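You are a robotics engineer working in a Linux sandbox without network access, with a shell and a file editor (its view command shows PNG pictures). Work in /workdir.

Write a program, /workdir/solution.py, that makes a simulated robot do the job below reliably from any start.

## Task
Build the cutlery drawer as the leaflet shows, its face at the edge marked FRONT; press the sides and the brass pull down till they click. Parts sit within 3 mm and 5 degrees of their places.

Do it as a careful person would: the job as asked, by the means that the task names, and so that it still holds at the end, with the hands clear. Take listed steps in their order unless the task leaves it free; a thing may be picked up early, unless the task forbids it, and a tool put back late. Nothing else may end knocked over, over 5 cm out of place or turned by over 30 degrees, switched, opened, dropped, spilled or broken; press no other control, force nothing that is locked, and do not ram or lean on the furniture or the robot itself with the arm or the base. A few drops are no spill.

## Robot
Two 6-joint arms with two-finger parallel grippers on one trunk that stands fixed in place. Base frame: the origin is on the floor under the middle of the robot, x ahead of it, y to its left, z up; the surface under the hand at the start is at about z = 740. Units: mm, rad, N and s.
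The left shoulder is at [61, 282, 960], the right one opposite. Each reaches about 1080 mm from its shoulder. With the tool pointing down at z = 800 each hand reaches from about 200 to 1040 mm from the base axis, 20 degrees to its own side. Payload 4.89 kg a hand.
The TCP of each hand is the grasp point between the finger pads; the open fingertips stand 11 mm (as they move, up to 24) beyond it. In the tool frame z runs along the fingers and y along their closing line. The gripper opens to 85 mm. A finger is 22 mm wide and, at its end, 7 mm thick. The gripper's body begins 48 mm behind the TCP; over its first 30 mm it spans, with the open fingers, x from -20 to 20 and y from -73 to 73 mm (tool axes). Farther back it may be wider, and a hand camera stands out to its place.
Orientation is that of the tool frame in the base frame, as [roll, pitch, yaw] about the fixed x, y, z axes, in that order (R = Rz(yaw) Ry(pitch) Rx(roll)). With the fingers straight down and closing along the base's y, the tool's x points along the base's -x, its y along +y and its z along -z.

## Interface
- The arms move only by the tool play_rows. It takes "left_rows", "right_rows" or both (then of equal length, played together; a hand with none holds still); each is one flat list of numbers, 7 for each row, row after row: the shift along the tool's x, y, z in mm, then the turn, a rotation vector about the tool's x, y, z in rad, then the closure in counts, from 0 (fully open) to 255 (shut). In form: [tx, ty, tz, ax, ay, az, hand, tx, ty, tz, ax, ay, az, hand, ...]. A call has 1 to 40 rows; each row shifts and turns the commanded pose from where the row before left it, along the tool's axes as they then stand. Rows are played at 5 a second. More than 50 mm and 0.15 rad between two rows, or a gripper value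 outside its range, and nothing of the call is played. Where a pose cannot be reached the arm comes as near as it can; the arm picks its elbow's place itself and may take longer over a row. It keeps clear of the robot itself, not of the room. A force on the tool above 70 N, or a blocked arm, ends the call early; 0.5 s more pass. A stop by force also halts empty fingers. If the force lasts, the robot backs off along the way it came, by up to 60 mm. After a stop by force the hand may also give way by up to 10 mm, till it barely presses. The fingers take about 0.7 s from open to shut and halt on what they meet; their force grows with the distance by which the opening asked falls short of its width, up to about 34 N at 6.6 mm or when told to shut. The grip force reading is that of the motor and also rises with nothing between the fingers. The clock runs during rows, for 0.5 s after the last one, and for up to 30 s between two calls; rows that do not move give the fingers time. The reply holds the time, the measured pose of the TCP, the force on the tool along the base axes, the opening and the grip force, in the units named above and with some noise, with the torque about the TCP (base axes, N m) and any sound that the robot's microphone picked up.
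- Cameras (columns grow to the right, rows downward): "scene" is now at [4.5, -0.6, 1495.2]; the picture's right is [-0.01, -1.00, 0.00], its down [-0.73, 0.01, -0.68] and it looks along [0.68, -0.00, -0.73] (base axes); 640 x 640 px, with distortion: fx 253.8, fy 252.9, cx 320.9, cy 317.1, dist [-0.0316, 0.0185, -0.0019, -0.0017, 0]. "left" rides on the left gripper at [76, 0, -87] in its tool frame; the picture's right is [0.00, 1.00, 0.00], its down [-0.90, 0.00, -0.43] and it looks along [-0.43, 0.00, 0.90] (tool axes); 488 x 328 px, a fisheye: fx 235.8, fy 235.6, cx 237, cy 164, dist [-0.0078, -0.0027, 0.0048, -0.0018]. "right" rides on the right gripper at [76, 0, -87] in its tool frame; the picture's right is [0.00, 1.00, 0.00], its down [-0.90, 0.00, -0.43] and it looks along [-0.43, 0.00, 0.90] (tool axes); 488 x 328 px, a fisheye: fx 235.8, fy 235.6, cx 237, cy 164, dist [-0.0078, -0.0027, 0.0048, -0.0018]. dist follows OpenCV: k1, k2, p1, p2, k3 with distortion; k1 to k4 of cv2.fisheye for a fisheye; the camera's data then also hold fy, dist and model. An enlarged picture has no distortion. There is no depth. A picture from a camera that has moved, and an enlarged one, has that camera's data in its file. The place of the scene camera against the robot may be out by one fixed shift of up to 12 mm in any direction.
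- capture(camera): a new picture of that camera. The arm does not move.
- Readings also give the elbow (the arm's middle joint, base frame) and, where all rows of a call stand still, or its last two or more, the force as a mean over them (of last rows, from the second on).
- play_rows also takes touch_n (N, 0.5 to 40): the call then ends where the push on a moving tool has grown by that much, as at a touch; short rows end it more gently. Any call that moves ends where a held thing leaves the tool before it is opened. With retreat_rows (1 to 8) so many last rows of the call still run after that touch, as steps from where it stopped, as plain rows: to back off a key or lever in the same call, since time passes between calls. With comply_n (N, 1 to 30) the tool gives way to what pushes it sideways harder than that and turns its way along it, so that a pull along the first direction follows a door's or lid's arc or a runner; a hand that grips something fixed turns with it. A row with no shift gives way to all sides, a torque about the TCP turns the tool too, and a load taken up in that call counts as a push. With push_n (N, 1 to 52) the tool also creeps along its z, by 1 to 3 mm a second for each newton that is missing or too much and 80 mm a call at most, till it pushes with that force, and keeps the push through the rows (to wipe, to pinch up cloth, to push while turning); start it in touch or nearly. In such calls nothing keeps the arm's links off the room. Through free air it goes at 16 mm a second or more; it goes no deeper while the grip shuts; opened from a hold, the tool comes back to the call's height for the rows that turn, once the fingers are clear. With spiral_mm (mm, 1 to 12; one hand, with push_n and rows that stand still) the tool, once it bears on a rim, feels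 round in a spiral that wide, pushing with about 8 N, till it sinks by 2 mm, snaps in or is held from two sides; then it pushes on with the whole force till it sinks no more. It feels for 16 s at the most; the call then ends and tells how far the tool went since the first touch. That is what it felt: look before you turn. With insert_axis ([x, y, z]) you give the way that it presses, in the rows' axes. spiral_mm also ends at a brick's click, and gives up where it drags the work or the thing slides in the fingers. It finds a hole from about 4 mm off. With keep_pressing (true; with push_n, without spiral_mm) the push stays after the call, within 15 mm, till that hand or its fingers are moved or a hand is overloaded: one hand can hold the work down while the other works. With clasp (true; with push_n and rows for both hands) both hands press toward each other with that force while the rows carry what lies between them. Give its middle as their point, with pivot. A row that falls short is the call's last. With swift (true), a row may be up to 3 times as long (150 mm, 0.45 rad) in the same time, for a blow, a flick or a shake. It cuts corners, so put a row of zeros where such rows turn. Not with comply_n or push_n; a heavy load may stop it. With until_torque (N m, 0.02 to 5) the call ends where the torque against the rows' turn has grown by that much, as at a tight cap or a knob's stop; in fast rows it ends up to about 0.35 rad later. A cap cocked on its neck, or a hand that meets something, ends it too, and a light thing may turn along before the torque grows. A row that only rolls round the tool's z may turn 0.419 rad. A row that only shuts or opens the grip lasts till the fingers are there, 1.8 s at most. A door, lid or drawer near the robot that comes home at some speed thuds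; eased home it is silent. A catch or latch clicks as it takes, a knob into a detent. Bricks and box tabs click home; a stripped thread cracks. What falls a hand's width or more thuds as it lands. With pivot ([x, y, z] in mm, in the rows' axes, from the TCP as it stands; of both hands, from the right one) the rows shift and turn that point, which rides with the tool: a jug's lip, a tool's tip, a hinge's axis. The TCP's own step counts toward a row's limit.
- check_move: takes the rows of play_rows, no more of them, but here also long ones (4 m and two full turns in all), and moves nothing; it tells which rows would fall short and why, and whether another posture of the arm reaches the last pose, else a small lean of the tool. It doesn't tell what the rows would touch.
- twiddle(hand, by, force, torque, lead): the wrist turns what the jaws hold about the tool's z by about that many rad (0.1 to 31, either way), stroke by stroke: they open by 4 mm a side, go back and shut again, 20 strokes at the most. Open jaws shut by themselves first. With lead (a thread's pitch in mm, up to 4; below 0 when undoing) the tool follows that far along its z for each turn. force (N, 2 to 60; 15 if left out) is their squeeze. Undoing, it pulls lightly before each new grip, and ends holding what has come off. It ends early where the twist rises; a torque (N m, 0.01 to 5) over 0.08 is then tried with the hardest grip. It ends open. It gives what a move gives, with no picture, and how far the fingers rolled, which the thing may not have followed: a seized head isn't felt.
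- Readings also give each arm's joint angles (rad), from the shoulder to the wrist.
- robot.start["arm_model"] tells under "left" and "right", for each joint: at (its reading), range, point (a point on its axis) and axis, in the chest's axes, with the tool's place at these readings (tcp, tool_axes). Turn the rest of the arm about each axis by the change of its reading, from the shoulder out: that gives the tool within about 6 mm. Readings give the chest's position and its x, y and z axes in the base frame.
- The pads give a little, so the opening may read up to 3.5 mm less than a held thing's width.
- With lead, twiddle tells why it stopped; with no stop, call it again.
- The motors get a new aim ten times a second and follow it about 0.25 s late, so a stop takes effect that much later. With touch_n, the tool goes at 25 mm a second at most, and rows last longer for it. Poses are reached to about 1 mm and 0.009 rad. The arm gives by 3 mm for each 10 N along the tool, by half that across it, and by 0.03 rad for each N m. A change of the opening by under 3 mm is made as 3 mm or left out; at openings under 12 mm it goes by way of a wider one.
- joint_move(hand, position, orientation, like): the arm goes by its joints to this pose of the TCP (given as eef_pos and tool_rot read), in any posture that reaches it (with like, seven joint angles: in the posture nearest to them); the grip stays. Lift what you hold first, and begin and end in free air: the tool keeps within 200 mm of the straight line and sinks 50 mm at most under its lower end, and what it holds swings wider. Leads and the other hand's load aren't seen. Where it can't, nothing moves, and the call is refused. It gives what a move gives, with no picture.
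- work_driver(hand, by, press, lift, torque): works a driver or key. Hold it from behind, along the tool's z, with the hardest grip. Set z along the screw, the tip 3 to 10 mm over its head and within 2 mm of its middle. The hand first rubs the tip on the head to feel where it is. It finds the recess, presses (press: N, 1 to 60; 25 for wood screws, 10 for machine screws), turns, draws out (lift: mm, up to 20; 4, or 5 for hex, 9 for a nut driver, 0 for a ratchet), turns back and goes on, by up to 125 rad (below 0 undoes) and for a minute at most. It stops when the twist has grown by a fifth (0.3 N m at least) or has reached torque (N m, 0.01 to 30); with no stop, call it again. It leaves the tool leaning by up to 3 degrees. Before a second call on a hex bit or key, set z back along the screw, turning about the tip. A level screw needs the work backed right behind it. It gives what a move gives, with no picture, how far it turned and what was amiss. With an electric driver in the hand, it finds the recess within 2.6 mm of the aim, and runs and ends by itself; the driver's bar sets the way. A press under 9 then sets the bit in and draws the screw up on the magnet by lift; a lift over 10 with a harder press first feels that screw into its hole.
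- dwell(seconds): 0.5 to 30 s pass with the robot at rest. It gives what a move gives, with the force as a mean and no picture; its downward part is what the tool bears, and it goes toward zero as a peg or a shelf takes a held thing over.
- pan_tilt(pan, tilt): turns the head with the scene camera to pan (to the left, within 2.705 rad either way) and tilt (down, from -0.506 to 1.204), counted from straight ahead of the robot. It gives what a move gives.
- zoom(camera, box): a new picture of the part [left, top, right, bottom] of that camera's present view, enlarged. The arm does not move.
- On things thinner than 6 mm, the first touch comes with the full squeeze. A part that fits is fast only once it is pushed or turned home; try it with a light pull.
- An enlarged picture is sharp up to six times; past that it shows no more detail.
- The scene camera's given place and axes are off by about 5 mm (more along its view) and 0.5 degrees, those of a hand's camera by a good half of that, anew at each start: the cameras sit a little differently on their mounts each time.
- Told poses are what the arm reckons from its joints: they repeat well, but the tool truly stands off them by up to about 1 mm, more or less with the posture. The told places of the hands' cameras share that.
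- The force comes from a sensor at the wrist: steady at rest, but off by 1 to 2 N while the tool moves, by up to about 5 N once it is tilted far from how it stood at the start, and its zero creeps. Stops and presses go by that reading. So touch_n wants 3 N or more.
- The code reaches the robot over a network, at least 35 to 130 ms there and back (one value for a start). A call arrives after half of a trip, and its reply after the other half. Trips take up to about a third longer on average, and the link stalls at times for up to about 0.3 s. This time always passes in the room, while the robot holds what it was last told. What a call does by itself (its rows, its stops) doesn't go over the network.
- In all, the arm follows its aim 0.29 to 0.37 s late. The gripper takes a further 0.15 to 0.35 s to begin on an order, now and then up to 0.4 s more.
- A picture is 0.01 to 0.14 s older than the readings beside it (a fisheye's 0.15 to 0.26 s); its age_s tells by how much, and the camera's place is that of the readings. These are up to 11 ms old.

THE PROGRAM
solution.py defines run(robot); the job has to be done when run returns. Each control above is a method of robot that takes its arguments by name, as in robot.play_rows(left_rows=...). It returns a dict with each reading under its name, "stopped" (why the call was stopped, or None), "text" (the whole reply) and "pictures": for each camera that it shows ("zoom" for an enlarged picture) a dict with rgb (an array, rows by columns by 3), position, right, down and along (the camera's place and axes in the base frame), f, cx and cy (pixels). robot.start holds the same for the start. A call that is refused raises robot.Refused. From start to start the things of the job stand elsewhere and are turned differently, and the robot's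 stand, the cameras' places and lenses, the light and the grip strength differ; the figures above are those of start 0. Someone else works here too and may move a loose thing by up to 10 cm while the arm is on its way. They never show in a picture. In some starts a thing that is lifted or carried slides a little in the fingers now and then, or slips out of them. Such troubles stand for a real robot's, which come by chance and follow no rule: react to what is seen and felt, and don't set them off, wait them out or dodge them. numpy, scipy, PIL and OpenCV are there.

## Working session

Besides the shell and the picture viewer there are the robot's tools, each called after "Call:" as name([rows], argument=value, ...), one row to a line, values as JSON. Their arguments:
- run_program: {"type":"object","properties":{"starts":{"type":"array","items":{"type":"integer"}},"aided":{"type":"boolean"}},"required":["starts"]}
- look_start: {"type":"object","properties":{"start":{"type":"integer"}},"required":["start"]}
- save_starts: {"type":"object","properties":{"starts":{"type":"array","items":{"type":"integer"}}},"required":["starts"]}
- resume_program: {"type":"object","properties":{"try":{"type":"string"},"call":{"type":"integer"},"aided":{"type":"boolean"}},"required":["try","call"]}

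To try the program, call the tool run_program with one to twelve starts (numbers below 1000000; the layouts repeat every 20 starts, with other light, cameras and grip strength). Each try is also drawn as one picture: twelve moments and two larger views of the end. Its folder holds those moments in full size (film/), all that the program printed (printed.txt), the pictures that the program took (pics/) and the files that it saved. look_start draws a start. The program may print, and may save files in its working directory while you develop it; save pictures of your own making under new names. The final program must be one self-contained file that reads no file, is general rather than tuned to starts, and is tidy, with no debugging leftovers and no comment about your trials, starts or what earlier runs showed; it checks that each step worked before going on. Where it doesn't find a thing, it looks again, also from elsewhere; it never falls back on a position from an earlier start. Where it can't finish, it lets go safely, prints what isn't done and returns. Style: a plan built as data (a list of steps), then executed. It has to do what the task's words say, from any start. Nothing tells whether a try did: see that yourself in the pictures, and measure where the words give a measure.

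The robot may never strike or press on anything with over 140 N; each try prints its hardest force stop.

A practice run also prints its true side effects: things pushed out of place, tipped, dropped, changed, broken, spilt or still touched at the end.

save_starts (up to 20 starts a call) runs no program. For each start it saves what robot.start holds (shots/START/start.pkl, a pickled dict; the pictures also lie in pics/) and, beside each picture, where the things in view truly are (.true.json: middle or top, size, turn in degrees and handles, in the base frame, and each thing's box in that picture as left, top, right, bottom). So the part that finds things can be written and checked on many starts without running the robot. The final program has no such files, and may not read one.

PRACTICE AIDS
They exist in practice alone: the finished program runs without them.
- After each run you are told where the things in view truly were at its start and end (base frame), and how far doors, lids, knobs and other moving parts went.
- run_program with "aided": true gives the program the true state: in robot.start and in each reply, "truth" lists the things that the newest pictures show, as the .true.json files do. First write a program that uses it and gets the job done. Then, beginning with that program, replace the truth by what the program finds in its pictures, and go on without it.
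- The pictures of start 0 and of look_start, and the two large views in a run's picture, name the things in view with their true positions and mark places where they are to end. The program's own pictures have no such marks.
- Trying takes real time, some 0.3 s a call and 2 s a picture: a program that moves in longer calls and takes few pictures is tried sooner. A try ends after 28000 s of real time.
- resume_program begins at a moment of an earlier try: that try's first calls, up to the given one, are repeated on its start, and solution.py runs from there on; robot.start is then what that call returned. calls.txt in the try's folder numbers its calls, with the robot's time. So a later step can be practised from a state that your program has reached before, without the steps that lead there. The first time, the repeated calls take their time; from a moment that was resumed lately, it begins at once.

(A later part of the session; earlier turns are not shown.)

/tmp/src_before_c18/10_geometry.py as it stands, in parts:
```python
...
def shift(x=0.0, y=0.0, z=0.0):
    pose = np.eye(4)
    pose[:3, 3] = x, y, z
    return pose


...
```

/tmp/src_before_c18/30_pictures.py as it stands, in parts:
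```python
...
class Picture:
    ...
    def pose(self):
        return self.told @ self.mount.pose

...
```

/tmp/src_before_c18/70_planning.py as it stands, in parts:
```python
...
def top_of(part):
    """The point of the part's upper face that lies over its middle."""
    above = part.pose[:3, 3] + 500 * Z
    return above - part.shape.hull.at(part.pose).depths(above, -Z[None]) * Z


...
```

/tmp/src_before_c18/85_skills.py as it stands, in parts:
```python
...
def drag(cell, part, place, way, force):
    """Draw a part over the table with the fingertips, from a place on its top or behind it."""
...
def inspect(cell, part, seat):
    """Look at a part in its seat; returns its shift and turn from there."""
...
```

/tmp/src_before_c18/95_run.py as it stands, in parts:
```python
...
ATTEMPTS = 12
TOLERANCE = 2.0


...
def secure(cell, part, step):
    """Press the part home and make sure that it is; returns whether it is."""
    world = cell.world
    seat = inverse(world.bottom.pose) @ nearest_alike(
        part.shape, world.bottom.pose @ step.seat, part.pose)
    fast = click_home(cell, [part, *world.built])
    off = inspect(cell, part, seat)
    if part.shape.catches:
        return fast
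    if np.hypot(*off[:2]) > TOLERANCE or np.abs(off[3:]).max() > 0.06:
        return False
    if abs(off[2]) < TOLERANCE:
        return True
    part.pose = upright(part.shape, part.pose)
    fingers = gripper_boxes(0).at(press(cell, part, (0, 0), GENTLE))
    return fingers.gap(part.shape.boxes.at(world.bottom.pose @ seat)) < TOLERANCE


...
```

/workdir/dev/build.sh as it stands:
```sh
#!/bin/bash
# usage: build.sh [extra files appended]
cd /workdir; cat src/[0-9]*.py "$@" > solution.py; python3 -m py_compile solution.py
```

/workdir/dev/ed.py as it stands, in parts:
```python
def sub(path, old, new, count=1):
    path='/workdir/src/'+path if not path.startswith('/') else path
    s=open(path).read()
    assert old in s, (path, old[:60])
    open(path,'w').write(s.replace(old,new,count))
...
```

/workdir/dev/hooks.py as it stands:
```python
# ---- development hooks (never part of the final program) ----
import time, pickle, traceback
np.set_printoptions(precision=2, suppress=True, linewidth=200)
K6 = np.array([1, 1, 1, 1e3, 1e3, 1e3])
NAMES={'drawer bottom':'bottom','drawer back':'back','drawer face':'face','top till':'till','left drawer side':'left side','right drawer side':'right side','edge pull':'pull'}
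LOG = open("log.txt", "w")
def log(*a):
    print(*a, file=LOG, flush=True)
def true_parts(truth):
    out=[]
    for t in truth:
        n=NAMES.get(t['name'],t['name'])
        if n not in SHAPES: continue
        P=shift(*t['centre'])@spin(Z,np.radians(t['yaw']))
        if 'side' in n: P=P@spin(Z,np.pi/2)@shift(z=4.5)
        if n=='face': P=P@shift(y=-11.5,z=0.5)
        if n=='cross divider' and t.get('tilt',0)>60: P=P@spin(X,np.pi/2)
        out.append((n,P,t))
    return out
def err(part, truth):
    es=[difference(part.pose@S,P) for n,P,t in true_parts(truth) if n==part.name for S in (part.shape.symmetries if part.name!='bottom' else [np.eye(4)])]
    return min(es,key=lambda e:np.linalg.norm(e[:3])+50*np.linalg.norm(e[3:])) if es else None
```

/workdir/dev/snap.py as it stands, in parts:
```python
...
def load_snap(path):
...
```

```bash
cd /workdir && export OMP_NUM_THREADS=1 OPENBLAS_NUM_THREADS=1 && python3 - <<'EOF'
exec(open('dev/ed.py').read())
sub('95_run.py','TOLERANCE = 2.0\n','TOLERANCE, MOST_ASIDE = 2.0, 2.7\n')
sub('95_run.py','''    """Press the part home and make sure that it is; returns whether it is."""''','''    """Press the part home, or draw it there if it lies a little aside; returns whether it is
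    seen, heard or felt to be home."""''')
sub('95_run.py','''    if np.hypot(*off[:2]) > TOLERANCE or np.abs(off[3:]).max() > 0.06:
''','''    if np.hypot(*off[:2]) > TOLERANCE > abs(off[2]):
        drag(cell, part, top_of(part), (world.bottom.pose @ seat - part.pose)[:3, 3] * (1, 1, 0), 8)
        off = inspect(cell, part, seat)
    if np.hypot(*off[:2]) > MOST_ASIDE or np.abs(off[3:]).max() > 0.06:
''')
EOF
grep -h -B1 -A3 "   off " runs/04[2378]*/log.txt | grep "   off " | python3 -c "
import sys,re,numpy as np
A=np.array([[float(x) for x in re.findall(r'-?[\d.]+',l)] for l in sys.stdin])
h=np.hypot(A[:,0],A[:,1]); print(len(A), np.percentile(h,[50,90,99])); print(A[h>1.7])"
cat > dev/x_aside.py <<'EOF'
_ins=insert; _DONE=[]
def insert(cell, arm, step, seat):
    if step.part=='till' and not _DONE:
        _DONE.append(1); seat=shift(y=-ASIDE)@seat
    return _ins(cell, arm, step, seat)
ASIDE=2.8
EOF
grep -h "STEP 14" runs/048_start26*/log.txt; grep -A12 "STEP 14" runs/048_start261/log.txt
```

```text
524 [0.4472136  0.98843038 1.70970358]
[[  0.2  -1.7   0.   -2.7  -1.9   6.4]
 [ -1.7  -0.6   2.   -2.    1.8   0.1]
 [  2.2  -0.7  11.    9.4 -59.2  -4.3]
 [ -2.6  -0.7   1.2  -6.4   3.3  -2.3]
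 [ -0.3  -2.1  -0.5   1.8   2.   -0.1]
 [ -0.3  -2.   -0.5   1.8  -0.8   2.2]
 [ -1.7   0.1   2.3  -2.3   3.    0.5]]
STEP 14 #468 till
STEP 14 #532 till
STEP 14 #447 till
STEP 14 #495 till
STEP 14 #560 till
STEP 14 #472 till
STEP 14 #519 till
STEP 14 #534 till
STEP 14 #614 till
STEP 14 #501 till
STEP 14 #532 till
[983s #532 cpu141] build_in till
[983s #532 cpu141] pick  till
   scores (np.float64(0.89), np.float64(0.89))
   confirm [-1.6 -0.2  0.   0.   0.  -0.1] err None
   scores (np.float64(0.88), np.float64(0.79))
   confirm [-0.1 -0.   0.   0.  -0.  -0.5] err None
transfer right 8.17695076021437
[1008s #545 cpu141] insert right till 
   drawer 0.66
   part 0.85 [-0.8  0.1 -0.5  0.1 -0.3 -0.1] err None drawer [-1.   1.   0.3] err None
   drawer 0.66
   part 0.84 [ 0.   0.7  0.4  0.1 -0.3 -0.1] err None drawer [ 0.1 -0.5  0. ] err None
```

```bash
cd /workdir && bash dev/build.sh dev/hooks.py dev/hooks2.py dev/x_aside.py
```

```text
(no output)
```

Call:
run_program(starts=[280,281,273,275,276,284], aided=true)

```text
start 280: the program ran to its end; ended at 954 s after 543 calls; force stops 0; side effects: none; picture: runs/052_start280/film.png
truly, at the start (base frame, mm): drawer bottom middle [842.0, 29.0, 746.0], turned -90.0 degrees; inner front middle [725.0, -295.0, 784.0], turned -90.0 degrees; drawer back middle [770.0, -295.0, 784.0], turned -90.0 degrees; cross divider middle [620.0, -49.0, 762.0], turned 67.0 degrees; long divider middle [815.0, 310.0, 772.0], turned 0.0 degrees; long divider middle [815.0, 348.0, 772.0], turned 0.0 degrees; long divider middle [815.0, 386.0, 772.0], turned 0.0 degrees; short divider middle [769.0, 424.0, 772.0], turned 0.0 degrees; short divider middle [861.0, 424.0, 772.0], turned 0.0 degrees; drawer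 face middle [832.0, -295.0, 797.0], turned -90.0 degrees; top till middle [1065.0, -342.0, 751.0], turned -63.0 degrees; left drawer side middle [815.0, 269.0, 779.0], turned -90.0 degrees; right drawer side middle [815.0, 225.0, 779.0], turned -90.0 degrees; edge pull middle [960.0, 338.0, 748.0], turned 96.0 degrees
truly, at the end (base frame, mm): drawer bottom middle [716.0, 32.0, 746.0], turned -88.0 degrees; inner front middle [593.0, 29.0, 786.0], turned -88.0 degrees; drawer back middle [839.0, 36.0, 786.0], turned -88.0 degrees; cross divider middle [774.0, 34.0, 774.0], turned -88.0 degrees; long divider middle [682.0, 89.0, 774.0], turned 2.0 degrees; long divider middle [685.0, -27.0, 774.0], turned 2.0 degrees; long divider middle [684.0, 31.0, 774.0], turned 2.0 degrees; short divider middle [806.0, 74.0, 774.0], turned 2.0 degrees; short divider middle [808.0, -4.0, 774.0], turned 1.0 degrees; drawer face middle [582.0, 29.0, 790.0], turned -88.0 degrees; top till middle [802.0, 34.0, 808.0], turned -89.0 degrees; left drawer side middle [712.0, 155.0, 782.0], turned -88.0 degrees; right drawer side middle [720.0, -91.0, 782.0], turned -88.0 degrees; edge pull middle [562.0, 28.0, 829.0], turned -88.0 degrees
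Setback: the pull isn't where it was.

start 281: the program ran to its end; ended at 1105 s after 630 calls; force stops 0; side effects: none; picture: runs/052_start281/film.png
truly, at the start (base frame, mm): drawer bottom middle [852.0, 54.0, 746.0], turned 90.0 degrees; inner front middle [775.0, -245.0, 784.0], turned -90.0 degrees; drawer back middle [820.0, -245.0, 784.0], turned -90.0 degrees; cross divider middle [660.0, -167.0, 762.0], turned -74.0 degrees; long divider middle [865.0, 360.0, 772.0], turned 0.0 degrees; long divider middle [865.0, 398.0, 772.0], turned 0.0 degrees; long divider middle [865.0, 436.0, 772.0], turned 0.0 degrees; short divider middle [819.0, 474.0, 772.0], turned 0.0 degrees; short divider middle [911.0, 474.0, 772.0], turned 0.0 degrees; drawer face middle [882.0, -245.0, 797.0], turned -90.0 degrees; top till middle [1107.0, -232.0, 751.0], turned 157.0 degrees; left drawer side middle [865.0, 319.0, 779.0], turned -90.0 degrees; right drawer side middle [865.0, 275.0, 779.0], turned -90.0 degrees; edge pull middle [1070.0, 344.0, 748.0], turned -2.0 degrees
truly, at the end (base frame, mm): drawer bottom middle [741.0, 56.0, 746.0], turned 90.0 degrees; inner front middle [865.0, 57.0, 786.0], turned 90.0 degrees; drawer back middle [618.0, 55.0, 786.0], turned 90.0 degrees; cross divider middle [683.0, 56.0, 774.0], turned 90.0 degrees; long divider middle [774.0, -2.0, 774.0], turned 0.0 degrees; long divider middle [774.0, 56.0, 774.0], turned 0.0 degrees; long divider middle [774.0, 114.0, 774.0], turned 0.0 degrees; short divider middle [651.0, 16.0, 774.0], turned 0.0 degrees; short divider middle [650.0, 94.0, 774.0], turned 1.0 degrees; drawer face middle [875.0, 56.0, 790.0], turned 90.0 degrees; top till middle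 [655.0, 56.0, 808.0], turned -90.0 degrees; left drawer side middle [742.0, -67.0, 782.0], turned 90.0 degrees; right drawer side middle [740.0, 179.0, 782.0], turned 91.0 degrees; edge pull middle [896.0, 56.0, 829.0], turned 90.0 degrees
Setback: the pull slipped out of the left hand.
Setback: the till slipped out of the right hand.
Setback: the till doesn't go home.

start 273: the program ran to its end; ended at 895 s after 575 calls; force stops 1, the hardest at 70 N; side effects: none; picture: runs/052_start273/film.png
truly, at the start (base frame, mm): drawer bottom middle [804.0, -12.0, 746.0], turned 84.0 degrees; inner front middle [775.0, -345.0, 784.0], turned -90.0 degrees; drawer back middle [820.0, -345.0, 784.0], turned -90.0 degrees; cross divider middle [651.0, -299.0, 762.0], turned -62.0 degrees; long divider middle [865.0, 260.0, 772.0], turned 0.0 degrees; long divider middle [865.0, 298.0, 772.0], turned 0.0 degrees; long divider middle [865.0, 336.0, 772.0], turned 0.0 degrees; short divider middle [819.0, 374.0, 772.0], turned 0.0 degrees; short divider middle [911.0, 374.0, 772.0], turned 0.0 degrees; drawer face middle [882.0, -345.0, 797.0], turned -90.0 degrees; top till middle [1017.0, -411.0, 751.0], turned 64.0 degrees; left drawer side middle [865.0, 219.0, 779.0], turned -90.0 degrees; right drawer side middle [865.0, 175.0, 779.0], turned -90.0 degrees; edge pull middle [950.0, 460.0, 748.0], turned -65.0 degrees
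truly, at the end (base frame, mm): drawer bottom middle [751.0, -12.0, 746.0], turned 84.0 degrees; inner front middle [874.0, -26.0, 786.0], turned 84.0 degrees; drawer back middle [629.0, 2.0, 786.0], turned 84.0 degrees; cross divider middle [694.0, -6.0, 774.0], turned 84.0 degrees; long divider middle [778.0, -74.0, 774.0], turned -6.0 degrees; long divider middle [784.0, -16.0, 774.0], turned -6.0 degrees; long divider middle [791.0, 42.0, 774.0], turned -6.0 degrees; short divider middle [657.0, -41.0, 774.0], turned -6.0 degrees; short divider middle [666.0, 37.0, 774.0], turned -7.0 degrees; drawer face middle [885.0, -26.0, 790.0], turned 84.0 degrees; top till middle [666.0, -2.0, 808.0], turned 83.0 degrees; left drawer side middle [738.0, -134.0, 782.0], turned 84.0 degrees; right drawer side middle [765.0, 111.0, 782.0], turned 84.0 degrees; edge pull middle [906.0, -28.0, 829.0], turned 84.0 degrees

start 275: the program ran to its end; ended at 967 s after 558 calls; force stops 0; side effects: none; picture: runs/052_start275/film.png
truly, at the start (base frame, mm): drawer bottom middle [783.0, -29.0, 746.0], turned -100.0 degrees; inner front middle [725.0, -345.0, 784.0], turned -90.0 degrees; drawer back middle [770.0, -345.0, 784.0], turned -90.0 degrees; cross divider middle [617.0, -324.0, 762.0], turned -93.0 degrees; long divider middle [815.0, 260.0, 772.0], turned 0.0 degrees; long divider middle [815.0, 298.0, 772.0], turned 0.0 degrees; long divider middle [815.0, 336.0, 772.0], turned 0.0 degrees; short divider middle [769.0, 374.0, 772.0], turned 0.0 degrees; short divider middle [861.0, 374.0, 772.0], turned 0.0 degrees; drawer face middle [832.0, -345.0, 797.0], turned -90.0 degrees; top till middle [986.0, -425.0, 751.0], turned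 53.0 degrees; left drawer side middle [815.0, 219.0, 779.0], turned -90.0 degrees; right drawer side middle [815.0, 175.0, 779.0], turned -90.0 degrees; edge pull middle [635.0, 302.0, 748.0], turned -104.0 degrees
truly, at the end (base frame, mm): drawer bottom middle [740.0, -11.0, 746.0], turned -100.0 degrees; inner front middle [618.0, 11.0, 786.0], turned -100.0 degrees; drawer back middle [861.0, -32.0, 786.0], turned -100.0 degrees; cross divider middle [797.0, -21.0, 774.0], turned -100.0 degrees; long divider middle [718.0, 52.0, 774.0], turned -10.0 degrees; long divider middle [708.0, -5.0, 774.0], turned -10.0 degrees; long divider middle [698.0, -62.0, 774.0], turned -10.0 degrees; short divider middle [836.0, 12.0, 774.0], turned -10.0 degrees; short divider middle [823.0, -64.0, 774.0], turned -10.0 degrees; drawer face middle [608.0, 14.0, 790.0], turned -100.0 degrees; top till middle [826.0, -25.0, 808.0], turned 80.0 degrees; left drawer side middle [761.0, 111.0, 782.0], turned -100.0 degrees; right drawer side middle [718.0, -132.0, 782.0], turned -100.0 degrees; edge pull middle [588.0, 17.0, 829.0], turned -100.0 degrees
Setback: the short divider slipped out of the left hand.

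start 276: the program ran to its end; ended at 840 s after 522 calls; force stops 0; side effects: none; picture: runs/052_start276/film.png
truly, at the start (base frame, mm): drawer bottom middle [708.0, -55.0, 746.0], turned -87.0 degrees; inner front middle [625.0, -395.0, 784.0], turned -90.0 degrees; drawer back middle [670.0, -395.0, 784.0], turned -90.0 degrees; cross divider middle [580.0, -395.0, 772.0], turned -90.0 degrees; long divider middle [715.0, 210.0, 772.0], turned 0.0 degrees; long divider middle [715.0, 248.0, 772.0], turned 0.0 degrees; long divider middle [715.0, 286.0, 772.0], turned 0.0 degrees; short divider middle [669.0, 324.0, 772.0], turned 0.0 degrees; short divider middle [761.0, 324.0, 772.0], turned 0.0 degrees; drawer face middle [732.0, -395.0, 797.0], turned -90.0 degrees; top till middle [838.0, -354.0, 751.0], turned -110.0 degrees; left drawer side middle [715.0, 169.0, 779.0], turned -90.0 degrees; right drawer side middle [715.0, 125.0, 779.0], turned -90.0 degrees; edge pull middle [775.0, 401.0, 748.0], turned 86.0 degrees
truly, at the end (base frame, mm): drawer bottom middle [710.0, -54.0, 746.0], turned -87.0 degrees; inner front middle [587.0, -62.0, 786.0], turned -87.0 degrees; drawer back middle [832.0, -46.0, 786.0], turned -87.0 degrees; cross divider middle [767.0, -50.0, 774.0], turned -87.0 degrees; long divider middle [673.0, 2.0, 774.0], turned 3.0 degrees; long divider middle [677.0, -56.0, 774.0], turned 4.0 degrees; long divider middle [681.0, -114.0, 774.0], turned 4.0 degrees; short divider middle [798.0, -10.0, 774.0], turned 3.0 degrees; short divider middle [802.0, -87.0, 774.0], turned 4.0 degrees; drawer face middle [577.0, -61.0, 790.0], turned -87.0 degrees; top till middle [795.0, -49.0, 808.0],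 turned -86.0 degrees; left drawer side middle [702.0, 68.0, 782.0], turned -87.0 degrees; right drawer side middle [717.0, -177.0, 782.0], turned -87.0 degrees; edge pull middle [556.0, -63.0, 829.0], turned -87.0 degrees

start 284: the program ran to its end; ended at 1276 s after 654 calls; force stops 0; side effects: dr bottom on the floor; dr side0 on the floor; dr side1 on the floor; dr front on the floor; dr back on the floor; dr cross on the floor; picture: runs/052_start284/film.png
truly, at the start (base frame, mm): drawer bottom middle [834.0, -102.0, 746.0], turned -92.0 degrees; inner front middle [775.0, -445.0, 784.0], turned -90.0 degrees; drawer back middle [820.0, -445.0, 784.0], turned -90.0 degrees; cross divider middle [864.0, -257.0, 762.0], turned -4.0 degrees; long divider middle [865.0, 160.0, 772.0], turned 0.0 degrees; long divider middle [865.0, 198.0, 772.0], turned 0.0 degrees; long divider middle [865.0, 236.0, 772.0], turned 0.0 degrees; short divider middle [819.0, 274.0, 772.0], turned 0.0 degrees; short divider middle [911.0, 274.0, 772.0], turned 0.0 degrees; drawer face middle [936.0, -435.0, 787.0], turned 93.0 degrees; top till middle [1025.0, -521.0, 751.0], turned -87.0 degrees; left drawer side middle [865.0, 119.0, 779.0], turned -90.0 degrees; right drawer side middle [865.0, 75.0, 779.0], turned -90.0 degrees; edge pull middle [873.0, 357.0, 748.0], turned 84.0 degrees
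truly, at the end (base frame, mm): drawer bottom middle [428.0, -496.0, 6.0], turned 145.0 degrees; inner front middle [523.0, 74.0, 6.0], turned -177.0 degrees; drawer back middle [145.0, -422.0, 6.0], turned 52.0 degrees; cross divider middle [322.0, -191.0, 22.0], turned -177.0 degrees; long divider middle [464.0, -109.0, 4.0], turned -127.0 degrees; long divider middle [402.0, -108.0, 11.0], turned -128.0 degrees; long divider middle [346.0, -151.0, 4.0], turned -110.0 degrees; short divider middle [319.0, -393.0, 12.0], turned -53.0 degrees; short divider middle [247.0, -287.0, 18.0], turned 175.0 degrees; drawer face middle [936.0, -435.0, 787.0], turned 93.0 degrees; top till middle [1025.0, -521.0, 751.0], turned -87.0 degrees; left drawer side middle [530.0, -566.0, 42.0], turned 145.0 degrees; right drawer side middle [271.0, -178.0, 7.0], turned 157.0 degrees; edge pull middle [873.0, 357.0, 748.0], turned 84.0 degrees
Setback: the bottom isn't at its site.
Setback: the inner front slipped out of the right hand.
Setback: the cross divider slipped out of the right hand.
Setback: the left hand has no clear way.
Setback: there was nothing to press on.
Setback: there was nothing to press on.
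Setback: the drawer isn't where it was.
Setback: the drawer isn't where it was.
Setback: the drawer isn't where it was.
Setback: the drawer isn't where it was.
Setback: the drawer isn't where it was.
Setback: the drawer isn't where it was.
Setback: the drawer isn't where it was.
Setback: the drawer isn't where it was.
Setback: the drawer isn't where it was.
Given up: the drawer isn't where it was. Not done: building in the short divider, building in the face, building in the pull, building in the till, making sure of the catches.
```

```bash
cd /workdir && grep -n "STEP\|SETBACK\|^site" runs/052_start284/log.txt; sed -n '1,40p' runs/052_start284/log.txt | cut -c1-200
```

```text
1:STEP 0 #0 
25:STEP 1 #84 
27:site [-108.    0.]
38:SETBACK the bottom isn't at its site
41:site [0. 0.]
43:STEP 2 #111 left side
70:STEP 3 #146 right side
97:STEP 4 #181 inner front
108:SETBACK the inner front slipped out of the right hand
134:STEP 5 #225 back
172:STEP 6 #279 cross divider
182:SETBACK the cross divider slipped out of the right hand
216:STEP 7 #337 long divider
246:STEP 8 #378 long divider
271:STEP 9 #416 long divider
294:STEP 10 #450 short divider
317:STEP 11 #488 short divider
359:SETBACK the left hand has no clear way
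403:SETBACK there was nothing to press on
408:SETBACK there was nothing to press on
413:SETBACK the drawer isn't where it was
417:SETBACK the drawer isn't where it was
422:SETBACK the drawer isn't where it was
426:SETBACK the drawer isn't where it was
431:SETBACK the drawer isn't where it was
435:SETBACK the drawer isn't where it was
440:SETBACK the drawer isn't where it was
444:SETBACK the drawer isn't where it was
449:SETBACK the drawer isn't where it was
450:STEP 16 #651 
STEP 0 #0 
[0s #0 cpu0] survey
[58s #30 cpu28] look_for till 
   found [(np.float64(0.16), -71), None, (np.float64(0.3), -16)]
   at [565.45 532.29 772.33] up [ 0.01  0.81 -0.58] err [-1075.9  -403.8    21.3  1698.6  1592.3   822.7]
   found [(np.float64(0.23), -94), None, (np.float64(0.29), -31)]
   at [565.75 532.08 772.62] up [ 0.    0.81 -0.58] err [-1075.7  -403.5    21.6  1691.7  1597.1   819.6]
   found [(np.float64(0.21), -157), None, (np.float64(0.27), -79)]
   at [567.14 532.32 772.27] up [ 0.01  0.81 -0.58] err [-1075.8  -402.1    21.3  1699.1  1591.2   823.8]
   found [(np.float64(0.23), -200), None, (np.float64(0.29), -57)]
   at [745.23 529.89 809.86] up [-0.35 -0.94  0.  ] err [-1064.1  -224.4    58.9  1252.5  -981.5  -485.2]
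[158s #49 cpu90] look_for short divider 
   found [(np.float64(0.69), 67), (np.float64(0.66), 62), (np.float64(0.69), 67)]
   at [821.49 273.92 771.46] up [-0.02  0.01  1.  ] err [  2.5  -0.1  -0.5  -9.2 -15.2  -2.6]
   found [(np.float64(0.66), 120), (np.float64(0.65), 116), (np.float64(0.67), 123)]
   at [820.04 275.34 772.61] up [0.01 0.06 1.  ] err [ 1.   1.3  0.6 57.8 -6.4 -3. ]
[191s #57 cpu119] look_for short divider 
   found [(np.float64(0.7), 68), (np.float64(0.68), 66), (np.float64(0.7), 68)]
   at [913.24 273.78 770.91] up [-0.    0.01  1.  ] err [ 2.2 -0.2 -1.1 -7.  -3.6 -1.7]
   found [(np.float64(0.62), 105), (np.float64(0.64), 109), (np.float64(0.62), 105)]
   at [911.85 273.98 772.8 ] up [ 0.01 -0.    1.  ] err [ 0.9 -0.   0.8 -3.6 -6.6  1.4]
[266s #78 cpu153] look_for till 
   found [(np.float64(0.78), 158), (np.float64(0.75), 161), (np.float64(0.76), 163)]
   at [1025.22 -520.33  750.94] up [-0.   -0.01  1.  ] err [-0.7  0.3 -0.1 11.1 -3.2 -7.7]
STEP 1 #84 
[286s #84 cpu168] prepare
site [-108.    0.]
[286s #84 cpu169] park cross divider
[286s #84 cpu169] pick  cross divider
   scores (np.float64(0.86), np.float64(0.86))
   confirm [ 0.4  0.1  0.   0.  -0.  -0.5] err [ 0.8  0.   0.5 -0.   0.  -8.8]
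   scores (np.float64(0.88), np.float64(0.85))
   confirm [ 0.3  0.   0.  -0.  -0.   0.2] err [ 1.   0.1  0.5 -0.  -0.  -8.6]
[315s #93 cpu170] set_down right 
   part 0.78 [-0.3  0.6  0.2 -0.1 -0.9 -0.1] err [ 0.8  0.1 -0.6  0.4 -0.9 -8.9]
[326s #100 cpu170] drag bottom   
   drawer 0.90
SETBACK the bottom isn't at its site
[347s #109 cpu171] get_clear
[347s #109 cpu171] prepare
```

View /workdir/runs/052_start284/film.png

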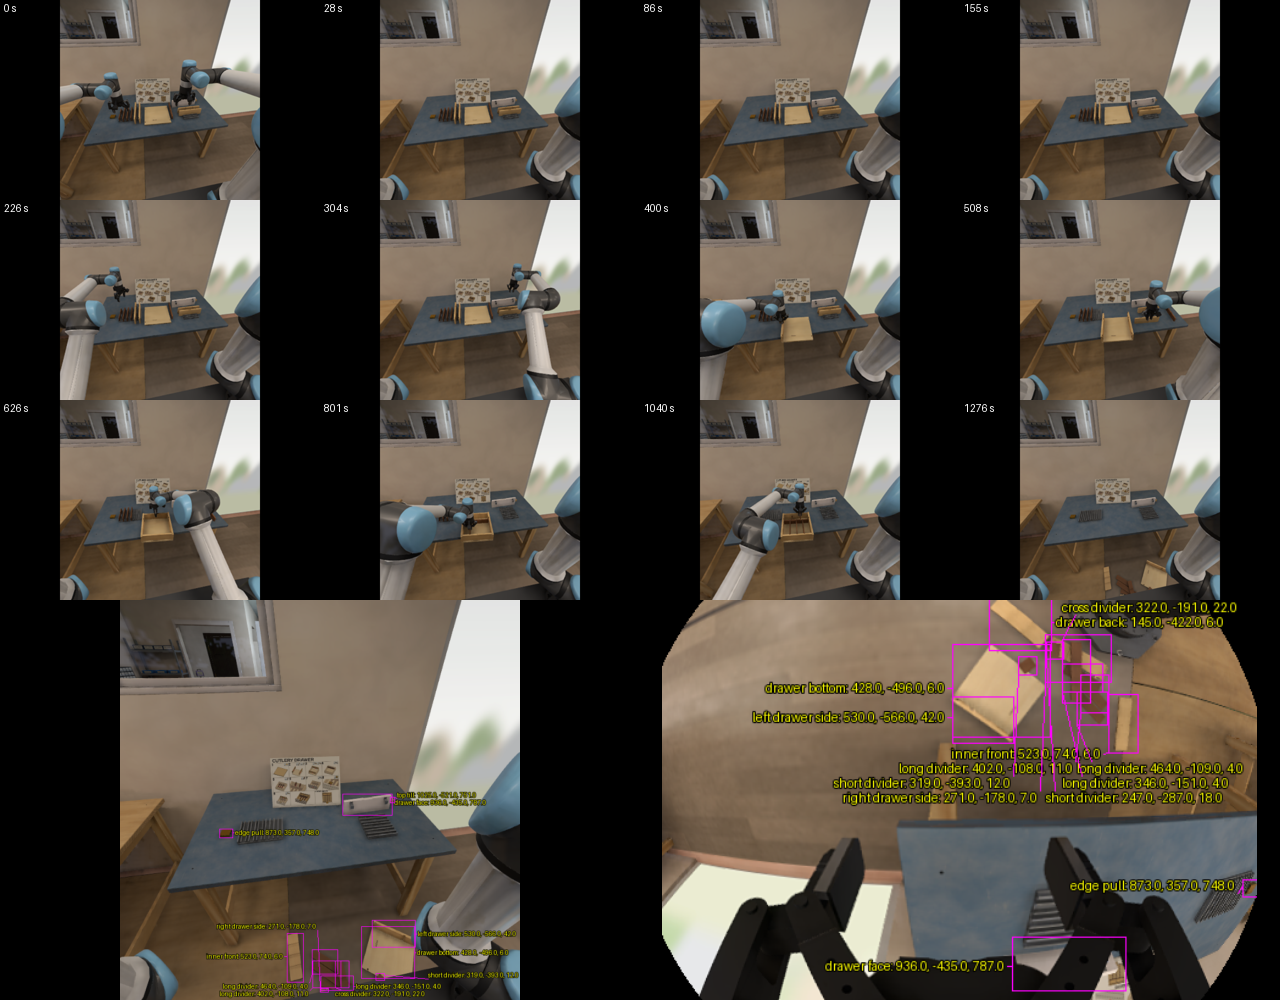

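```bash
cd /workdir && sed -n '27,42p;294,416p' runs/052_start284/log.txt | cut -c1-210
```

```text
site [-108.    0.]
[286s #84 cpu169] park cross divider
[286s #84 cpu169] pick  cross divider
   scores (np.float64(0.86), np.float64(0.86))
   confirm [ 0.4  0.1  0.   0.  -0.  -0.5] err [ 0.8  0.   0.5 -0.   0.  -8.8]
   scores (np.float64(0.88), np.float64(0.85))
   confirm [ 0.3  0.   0.  -0.  -0.   0.2] err [ 1.   0.1  0.5 -0.  -0.  -8.6]
[315s #93 cpu170] set_down right 
   part 0.78 [-0.3  0.6  0.2 -0.1 -0.9 -0.1] err [ 0.8  0.1 -0.6  0.4 -0.9 -8.9]
[326s #100 cpu170] drag bottom   
   drawer 0.90
SETBACK the bottom isn't at its site
[347s #109 cpu171] get_clear
[347s #109 cpu171] prepare
site [0. 0.]
   drawer 0.89
STEP 10 #450 short divider
[931s #450 cpu246] build_in short divider
[931s #450 cpu246] pick  short divider
   scores (np.float64(0.81), np.float64(0.81))
   confirm [ 0.2 -0.8  0.  -0.   0.  -0.3] err [ 1.2  0.6  0.5 -0.  -0.  -3.3]
   scores (np.float64(0.81), np.float64(0.73))
   confirm [ 0.1 -0.   0.  -0.  -0.   0.3] err [ 1.3  0.5  0.5 -0.  -0.  -3. ]
transfer left 1.194250714172446
[946s #461 cpu246] insert left short divider 
   drawer 0.73
   part 0.61 [-0.8  0.7 -3.3 -0.  -0.4 -0. ] err [ 1.1  0.3  0.3 -3.6  2.6 -7.5] drawer [-0.4 -0.7 -0. ] err [-0.6  0.3  0. ]
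   drawer 0.74
   part 0.55 [ 0.  0. -0.  0. -0. -0.] err [ 0.1  0.9  0.  -3.6 -2.4  8.6] drawer [ 0.3  0.8 -0.3] err [-0.3  1.   0.1]
   rim 63.5 force [ 0.1  0.2 -0.1] [0.0, 0.0, 0.04]
   rim 58 force [0.2 0.3 0.1] [-0.14, 0.08, 0.02]
   rim 40.5 force [ 0.1 -0.5 -0.2] [-0.04, 0.09, 0.01]
   rim 35 force [ 0.   0.  -0.6] [-0.14, 0.07, 0.02]
   short 2.1 (0, 0)
[986s #484 cpu249] secure short divider short divider
[986s #484 cpu249] inspect short divider 
   drawer 0.75
   part 0.78 [ 0.3 -0.3  0.1  2.5  2.7 -1.1] err [  0.3   0.8   0.6   2.5   2.7 -11.4] drawer [-0.5 -0.3 -0.2] err [-0.8  0.7  0. ]
   off [ 0.3 -0.3  0.1  2.5  2.7 -0.7]
STEP 11 #488 short divider
[988s #488 cpu249] build_in short divider
[988s #488 cpu249] pick  short divider
   scores (np.float64(0.79), np.float64(0.79))
   confirm [ 0.5  0.   0.   0.   0.  -5.9] err [ 1.3 -0.   0.5 -0.   0.  -4.5]
   scores (np.float64(0.73), np.float64(0.66))
   confirm [ -0.1   0.3   0.   -0.   -0.  -10.2] err [  1.3   0.3   0.5  -0.    0.  -14.7]
transfer left 1.2062294504583773
[1002s #498 cpu250] insert left short divider 
   drawer 0.68
   part 0.63 [ 0.4  0.4  0.5 -0.1 -2.8 -0. ] err [ 1.5 -0.1  0.6  0.5 -4.8  1. ] drawer [ 0.1  0.7 -0.3] err [-0.8  1.4  0. ]
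   drawer 0.72
   part 0.61 [ -1.    0.9  -1.1   0.  -98.7   0. ] err [  -0.1    1.    -0.8   -0.1 -101.5    6.7] drawer [0.1 0.  1. ] err [-0.6  1.4  0. ]
   drawer 0.72
   part 0.59 [ 0. -0. -0. -0.  0.  0.] err [ 0.1  0.7 -0.7 -1.7 -0.5  7.8] drawer [-0.2  0.   0.1] err [-0.8  1.5  0. ]
   rim 63.5 force [-0.1 -0.3  0.5] [-0.07, 0.03, 0.03]
   rim 58 force [0.5 0.3 0.8] [-0.14, 0.11, 0.02]
   rim 40.5 force [-1.  -0.7 -0.5] [-0.05, 0.07, 0.01]
   rim 40.5 force [-0.7 -0.5 -0.4] [-0.07, 0.1, 0.01]
   rim 35 force [-1.4  0.7  6.8] [-0.03, 0.08, 0.07]
   rim 35 force [ 2.2 -0.6  5.2] [-0.09, 0.04, 0.07]
   rim 35 force [-1.   0.6  5.7] [-0.09, 0.04, 0.09]
   rim 35 force [ 1.6 -2.3  4.7] [-0.15, 0.0, 0.08]
   short 37.5 (0, 0)
   drawer 0.69
   part 0.63 [ 0.6 -0.9 -4.1 -0.1 90.2 -0. ] err [ 1.1  0.4  0.2  0.1 86.8  5. ] drawer [ 0.2 -0.9 -2. ] err [-0.6  0.6 -0.1]
   drawer 0.71
   part 0.59 [ -0.9   0.8   0.2  -0.  -84.1  -0. ] err [ -0.1   0.9   0.7   1.8 -84.3   8.6] drawer [0.  0.4 1.6] err [-0.6  1.  -0. ]
   drawer 0.69
   part 0.58 [ 0. -0. -0. -0. -0.  0.] err [0.2 1.3 0.8 1.4 0.7 8.5] drawer [0.1 0.2 0. ] err [-0.5  1.2  0.1]
   rim 63.5 force [0.5 0.8 0. ] [-0.12, 0.06, 0.01]
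   rim 58 force [0.8 0.7 0.2] [-0.11, 0.12, 0.02]
   rim 40.5 force [-4.2  1.   1.8] [-0.12, 0.06, 0.04]
   rim 40.5 force [-1.2  0.   1.4] [-0.13, -0.01, 0.03]
   rim 40.5 force [ 0.2 -0.1  0.8] [-0.05, 0.03, 0.01]
   rim 35 force [3.3 0.2 5.8] [-0.16, 0.04, 0.05]
   rim 35 force [-0.3  1.1  6.1] [-0.13, 0.03, 0.08]
   rim 35 force [-0.3 -0.9  5.9] [-0.17, 0.02, 0.09]
   short 34.0 (0, 0)
   call 560 play_rows |  | heard pop
   drawer 0.64
   part 0.62 [   3.    -0.4   -2.4   -0.  -214.5   -0. ] err [   0.9    0.3    0.3    8.3 -213.9   -1.7] drawer [ 31.7  10.7 418.4] err [-0.8  0.7  0.1]
SETBACK the left hand has no clear way
[1109s #564 cpu266] get_clear
[1115s #565 cpu266] build_in short divider
[1115s #565 cpu266] pick  short divider
transfer left 0.5196367604519978
[1115s #565 cpu266] insert left short divider 
   drawer 0.75
   part 0.64 [-1.7  0.3 -0.2 -0.  10.8 -0. ] err [-0.4  1.1 -0.1 -3.6  8.9 -0.7] drawer [ 1.  -0.7 -0.6] err [ 0.1 -0.   0. ]
   drawer 0.76
   part 0.58 [-0.  -0.   0.1 -0.   0.1 -0. ] err [-0.7  0.7 -0.7  3.2 -0.   7.3] drawer [ 0.2 -0.1  0.5] err [ 0.4 -0.1  0. ]
   rim 63.5 force [ 0.2  0.4 -0.3] [-0.15, 0.15, 0.03]
   rim 58 force [ 0.   0.2 -0.1] [-0.14, 0.15, 0.03]
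   rim 40.5 force [ 0.1  0.6 -0.4] [-0.19, 0.1, 0.01]
   rim 35 force [ 0.4 -0.2 -0.2] [-0.09, 0.17, 0.05]
   short 4.1 (0, 0)
[1158s #588 cpu269] secure short divider short divider
[1158s #588 cpu269] press left side  
   excess at touch 0.2
   pressing [0. 0. 0.] [0. 0. 0.] [-1.   0.5  1.5] wanted [ 0.   0.  21.5]
   pressing [ 0.   0.  -0.1] [-0.27  0.1  -5.2 ] [-3.1  2.  11.2] wanted [ 0.   0.  31.2]
   pressing [ 0.   0.  -0.1] [ -1.06   0.64 -10.4 ] [-3.1  3.1 21.1] wanted [ 0.   0.  41.1]
   pressing [-0.1  0.1 -0.1] [ -1.87   1.49 -15.6 ] [-2.7  0.9 31.3] wanted [ 0.   0.  51.3]
   pressing [-0.1  0.2 -0.2] [ -2.54   1.75 -20.8 ] [-2.6  1.9 43.3] wanted [ 0.  0. 57.]
   pressing [-0.2  0.3 -0.2] [ -3.19   2.23 -24.39] [-1.  -0.6 48.9] wanted [ 0.  0. 57.]
   pressing [-0.2  0.3 -0.3] [ -3.47   2.11 -26.49] [-2.1  0.2 53.3] wanted [ 0.  0. 57.]
   pressed [-0.2  0.3 -0.3] [-2.1  0.2 53.3] excess -0.2
[1174s #598 cpu269] press left side  
   excess at touch 0.1
   pressing [0. 0. 0.] [0. 0. 0.] [-0.7  0.1  1.5] wanted [ 0.  -0.  21.5]
   pressing [-0.1  0.  -0.1] [-0.22  0.03 -5.2 ] [-3.   2.2 11.8] wanted [ 0.  -0.  31.8]
   pressing [-0.3 -0.1 -0.4] [ -1.02   0.62 -10.4 ] [-3.3  2.8 22.1] wanted [ 0.  -0.  42.1]
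   pressing [-1.3 -0.1 -1.1] [ -1.84   1.31 -15.6 ] [-8.   2.9 32.6] wanted [ 0.  -0.  52.6]
   pressing [-4.9  0.  -3.6] [ -3.94   2.04 -20.8 ] [-12.2   1.   38.9] wanted [ 0. -0. 57.]
   pressing [-9.7 -0.2 -7.1] [ -7.15   2.34 -25.51] [-19.    2.5  43.2] wanted [ 0. -0. 57.]
   pressing [-16.   -0.1 -12.3] [-12.13   2.95 -29.11] [-20.1   0.8  38.5] wanted [ 0. -0. 57.]
   pressing [-23.1  -0.1 -19.9] [-17.4    3.17 -33.91] [-24.9  -0.1  35.4] wanted [ 0.  -0.  55.4]
   pressing [-30.    0.2 -28.8] [-23.85   3.14 -39.12] [-23.4  -1.9  26.9] wanted [ 0.  -0.  46.9]
   pressing [-35.3   0.6 -37.1] [-29.97   2.68 -44.32] [-18.5  -2.3  18.8] wanted [ 0.  -0.  38.8]
   pressing [-38.9   0.8 -44.2] [-34.8    2.09 -49.52] [-16.8  -0.6  14.3] wanted [ 0.  -0.  34.3]
   pressing [-43.4   3.  -52.1] [-39.14   1.95 -54.72] [-14.1   5.8   9.6] wanted [ 0.  -0.  29.6]
   call 612 play_rows |  | heard thud, thud, thud
   pressed [-42.5   3.1 -59.9] [-0.8  0.8  0.1] excess -9.8
   call 613 play_rows |  | heard thud, thud, thud
[1196s #613 cpu270] press left side  
SETBACK there was nothing to press on
[1204s #617 cpu270] get_clear
[1206s #618 cpu270] build_in short divider
[1206s #618 cpu270] secure short divider short divider
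[1206s #618 cpu270] press left side  
SETBACK there was nothing to press on
[1212s #621 cpu271] get_clear
[1214s #622 cpu271] get_clear
[1219s #623 cpu271] build_in short divider
   drawer 0.03
SETBACK the drawer isn't where it was
[1224s #626 cpu271] get_clear
[1224s #626 cpu271] build_in short divider
   drawer 0.03
```

```bash
cd /workdir && ls runs/052_start284/snap_5* runs/052_start284/snap_4[89]*; ls runs/052_start284/pics | grep png | awk -F_ '$1>=0' | tail -75 | tr '\n' ' '; sed -n '498,566p' runs/052_start284/calls.txt | tr '\n' ';'
```

```text
runs/052_start284/snap_488_measure.pkl
runs/052_start284/snap_491_confirm.pkl
runs/052_start284/snap_494_confirm.pkl
runs/052_start284/snap_503_measure.pkl
runs/052_start284/snap_508_measure.pkl
runs/052_start284/snap_512_measure.pkl
runs/052_start284/snap_533_measure.pkl
runs/052_start284/snap_538_measure.pkl
runs/052_start284/snap_542_measure.pkl
runs/052_start284/snap_564_measure.pkl
runs/052_start284/snap_571_measure.pkl
runs/052_start284/snap_576_measure.pkl
409_left.png 410_zoom.png 420_left.png 421_zoom.png 423_left.png 431_left.png 432_zoom.png 436_left.png 437_zoom.png 439_left.png 440_zoom.png 454_left.png 455_zoom.png 457_left.png 458_zoom.png 461_left.png 470_left.png 471_zoom.png 474_left.png 475_zoom.png 489_left.png 490_zoom.png 492_left.png 493_zoom.png 497_left.png 498_zoom.png 506_left.png 507_zoom.png 508_zoom.png 511_left.png 512_zoom.png 513_zoom.png 528_left.png 529_zoom.png 530_zoom.png 532_left.png 533_zoom.png 535_left.png 536_zoom.png 543_left.png 544_zoom.png 545_zoom.png 548_left.png 549_zoom.png 550_zoom.png 552_left.png 553_zoom.png 554_zoom.png 574_left.png 575_zoom.png 576_zoom.png 579_left.png 580_zoom.png 581_zoom.png 583_left.png 584_zoom.png 585_zoom.png 606_left.png 607_zoom.png 608_zoom.png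 613_left.png 614_zoom.png 615_zoom.png 618_left.png 619_zoom.png 620_zoom.png 672_right.png 674_right.png 679_right.png 681_right.png 685_right.png 687_right.png 692_right.png 694_right.png 697_right.png 498 1001.5 s play_rows;499 1005.2 s play_rows;500 1007.6 s play_rows;501 1007.7 s capture;502 1007.9 s zoom;503 1008.1 s zoom;504 1013.1 s play_rows;505 1014.3 s play_rows;506 1014.5 s capture;507 1014.6 s zoom;508 1014.8 s zoom;509 1017.6 s play_rows;510 1017.8 s capture;511 1017.9 s zoom;512 1018.1 s zoom;513 1020.6 s play_rows;514 1022.6 s play_rows;515 1023.6 s play_rows;516 1028.0 s play_rows;517 1030.4 s play_rows;518 1032.4 s play_rows;519 1033.8 s play_rows;520 1038.1 s play_rows;521 1040.1 s play_rows;522 1042.5 s play_rows;523 1044.5 s play_rows;524 1046.6 s play_rows;525 1048.7 s play_rows;526 1050.0 s play_rows;527 1051.8 s play_rows;528 1053.0 s play_rows;529 1054.2 s play_rows;530 1056.6 s play_rows;531 1056.8 s capture;532 1056.9 s zoom;533 1057.1 s zoom;534 1062.3 s play_rows;535 1063.5 s play_rows;536 1063.7 s capture;537 1063.8 s zoom;538 1064.0 s zoom;539 1067.8 s play_rows;540 1067.9 s capture;541 1068.1 s zoom;542 1068.2 s zoom;543 1070.7 s play_rows;544 1072.7 s play_rows;545 1073.7 s play_rows;546 1078.1 s play_rows;547 1080.5 s play_rows;548 1082.5 s play_rows;549 1083.9 s play_rows;550 1088.3 s play_rows;551 1090.3 s play_rows;552 1092.3 s play_rows;553 1094.7 s play_rows;554 1096.7 s play_rows;555 1098.6 s play_rows;556 1100.0 s play_rows;557 1102.7 s play_rows;558 1103.8 s play_rows;559 1105.1 s play_rows;560 1107.5 s play_rows;561 1108.7 s play_rows;562 1108.8 s capture;563 1109.0 s zoom;564 1109.1 s zoom;565 1115.1 s play_rows;566 1121.7 s play_rows;
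```

```bash
cd /workdir && export OMP_NUM_THREADS=1 OPENBLAS_NUM_THREADS=1 && cat > dev/t_284.py <<'EOF'
exec(open('/workdir/dev/snap.py').read())
ims=[]
for n in (503,508,533,564):
    d,w,part,pics=load_snap(f'052_start284:{n}')
    T=[t for t in d['truth'] if 'short' in t['name'] or 'bottom' in t['name'] or 'side' in t['name'] or 'cross' in t['name'] or 'back' in t['name']]
    print(n,'table',w.table.ravel(),'tool',d['tools'][0][:3,3],'z',d['tools'][0][:3,2],'est',part.pose[:3,3],part.pose[2,:3])
    for t in T: print('    ',t['name'],t['centre'],t['yaw'],t.get('tilt'))
    ims+=[cv2.resize(p.rgb,(420,420)) for p in pics[-2:]]
cv2.imwrite('pics/m.png',np.vstack([np.hstack(ims[0::2]),np.hstack(ims[1::2])])[...,::-1])
EOF
python3 dev/t_284.py
```

```text
503 table [ 602. -750. 1290.  530.] tool [ 736.8 -121.   889.2] z [ 0.  0. -1.] est [ 737.19 -120.65  867.1 ] [0. 0. 1.]
     drawer bottom [650.0, -76.0, 746.0] -94.0 0
     drawer back [773.0, -86.0, 786.0] -94.0 0
     cross divider [708.0, -81.0, 774.0] -94.0 0
     short divider [744.0, -45.0, 774.0] -4.0 0
     short divider [736.0, -121.0, 867.0] 41.0 0
     left drawer side [659.0, 46.0, 782.0] -94.0 0
     right drawer side [641.0, -199.0, 782.0] -94.0 0
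508 table [ 602. -750. 1290.  530.] tool [ 737.  -121.2  868.9] z [ 0. -0. -1.] est [ 737.86 -120.91  847.31] [ 0. -0.  1.]
     drawer bottom [650.0, -76.0, 746.0] -94.0 0
     drawer back [773.0, -86.0, 786.0] -94.0 0
     cross divider [708.0, -81.0, 774.0] -94.0 0
     short divider [744.0, -45.0, 774.0] -4.0 0
     short divider [737.0, -121.0, 847.0] -5.0 0
     left drawer side [659.0, 46.0, 782.0] -94.0 0
     right drawer side [641.0, -199.0, 782.0] -94.0 0
533 table [ 602. -750. 1290.  530.] tool [ 742.1 -120.1  890.8] z [-0.07 -0.06 -1.  ] est [ 739.52 -120.7   868.26] [0. 0. 1.]
     drawer bottom [650.0, -76.0, 746.0] -94.0 0
     drawer back [772.0, -86.0, 786.0] -94.0 0
     cross divider [708.0, -81.0, 774.0] -94.0 0
     short divider [743.0, -45.0, 774.0] -4.0 0
     short divider [740.0, -122.0, 864.0] 41.0 5
     left drawer side [659.0, 46.0, 782.0] -95.0 0
     right drawer side [640.0, -199.0, 782.0] -94.0 0
564 table [ 602. -750. 1290.  530.] tool [ 740.7 -121.1  894.1] z [-0.08 -0.06 -1.  ] est [ 737.91 -121.81  867.67] [-0.    0.01  1.  ]
     drawer bottom [659.0, -109.0, 746.0] -70.0 0
     drawer back [775.0, -68.0, 786.0] -70.0 0
     cross divider [713.0, -90.0, 774.0] -70.0 0
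     short divider [730.0, -42.0, 774.0] 20.0 0
     short divider [740.0, -121.0, 865.0] 41.0 13
     left drawer side [617.0, 7.0, 782.0] -71.0 0
     right drawer side [700.0, -225.0, 781.0] -70.0 0
```

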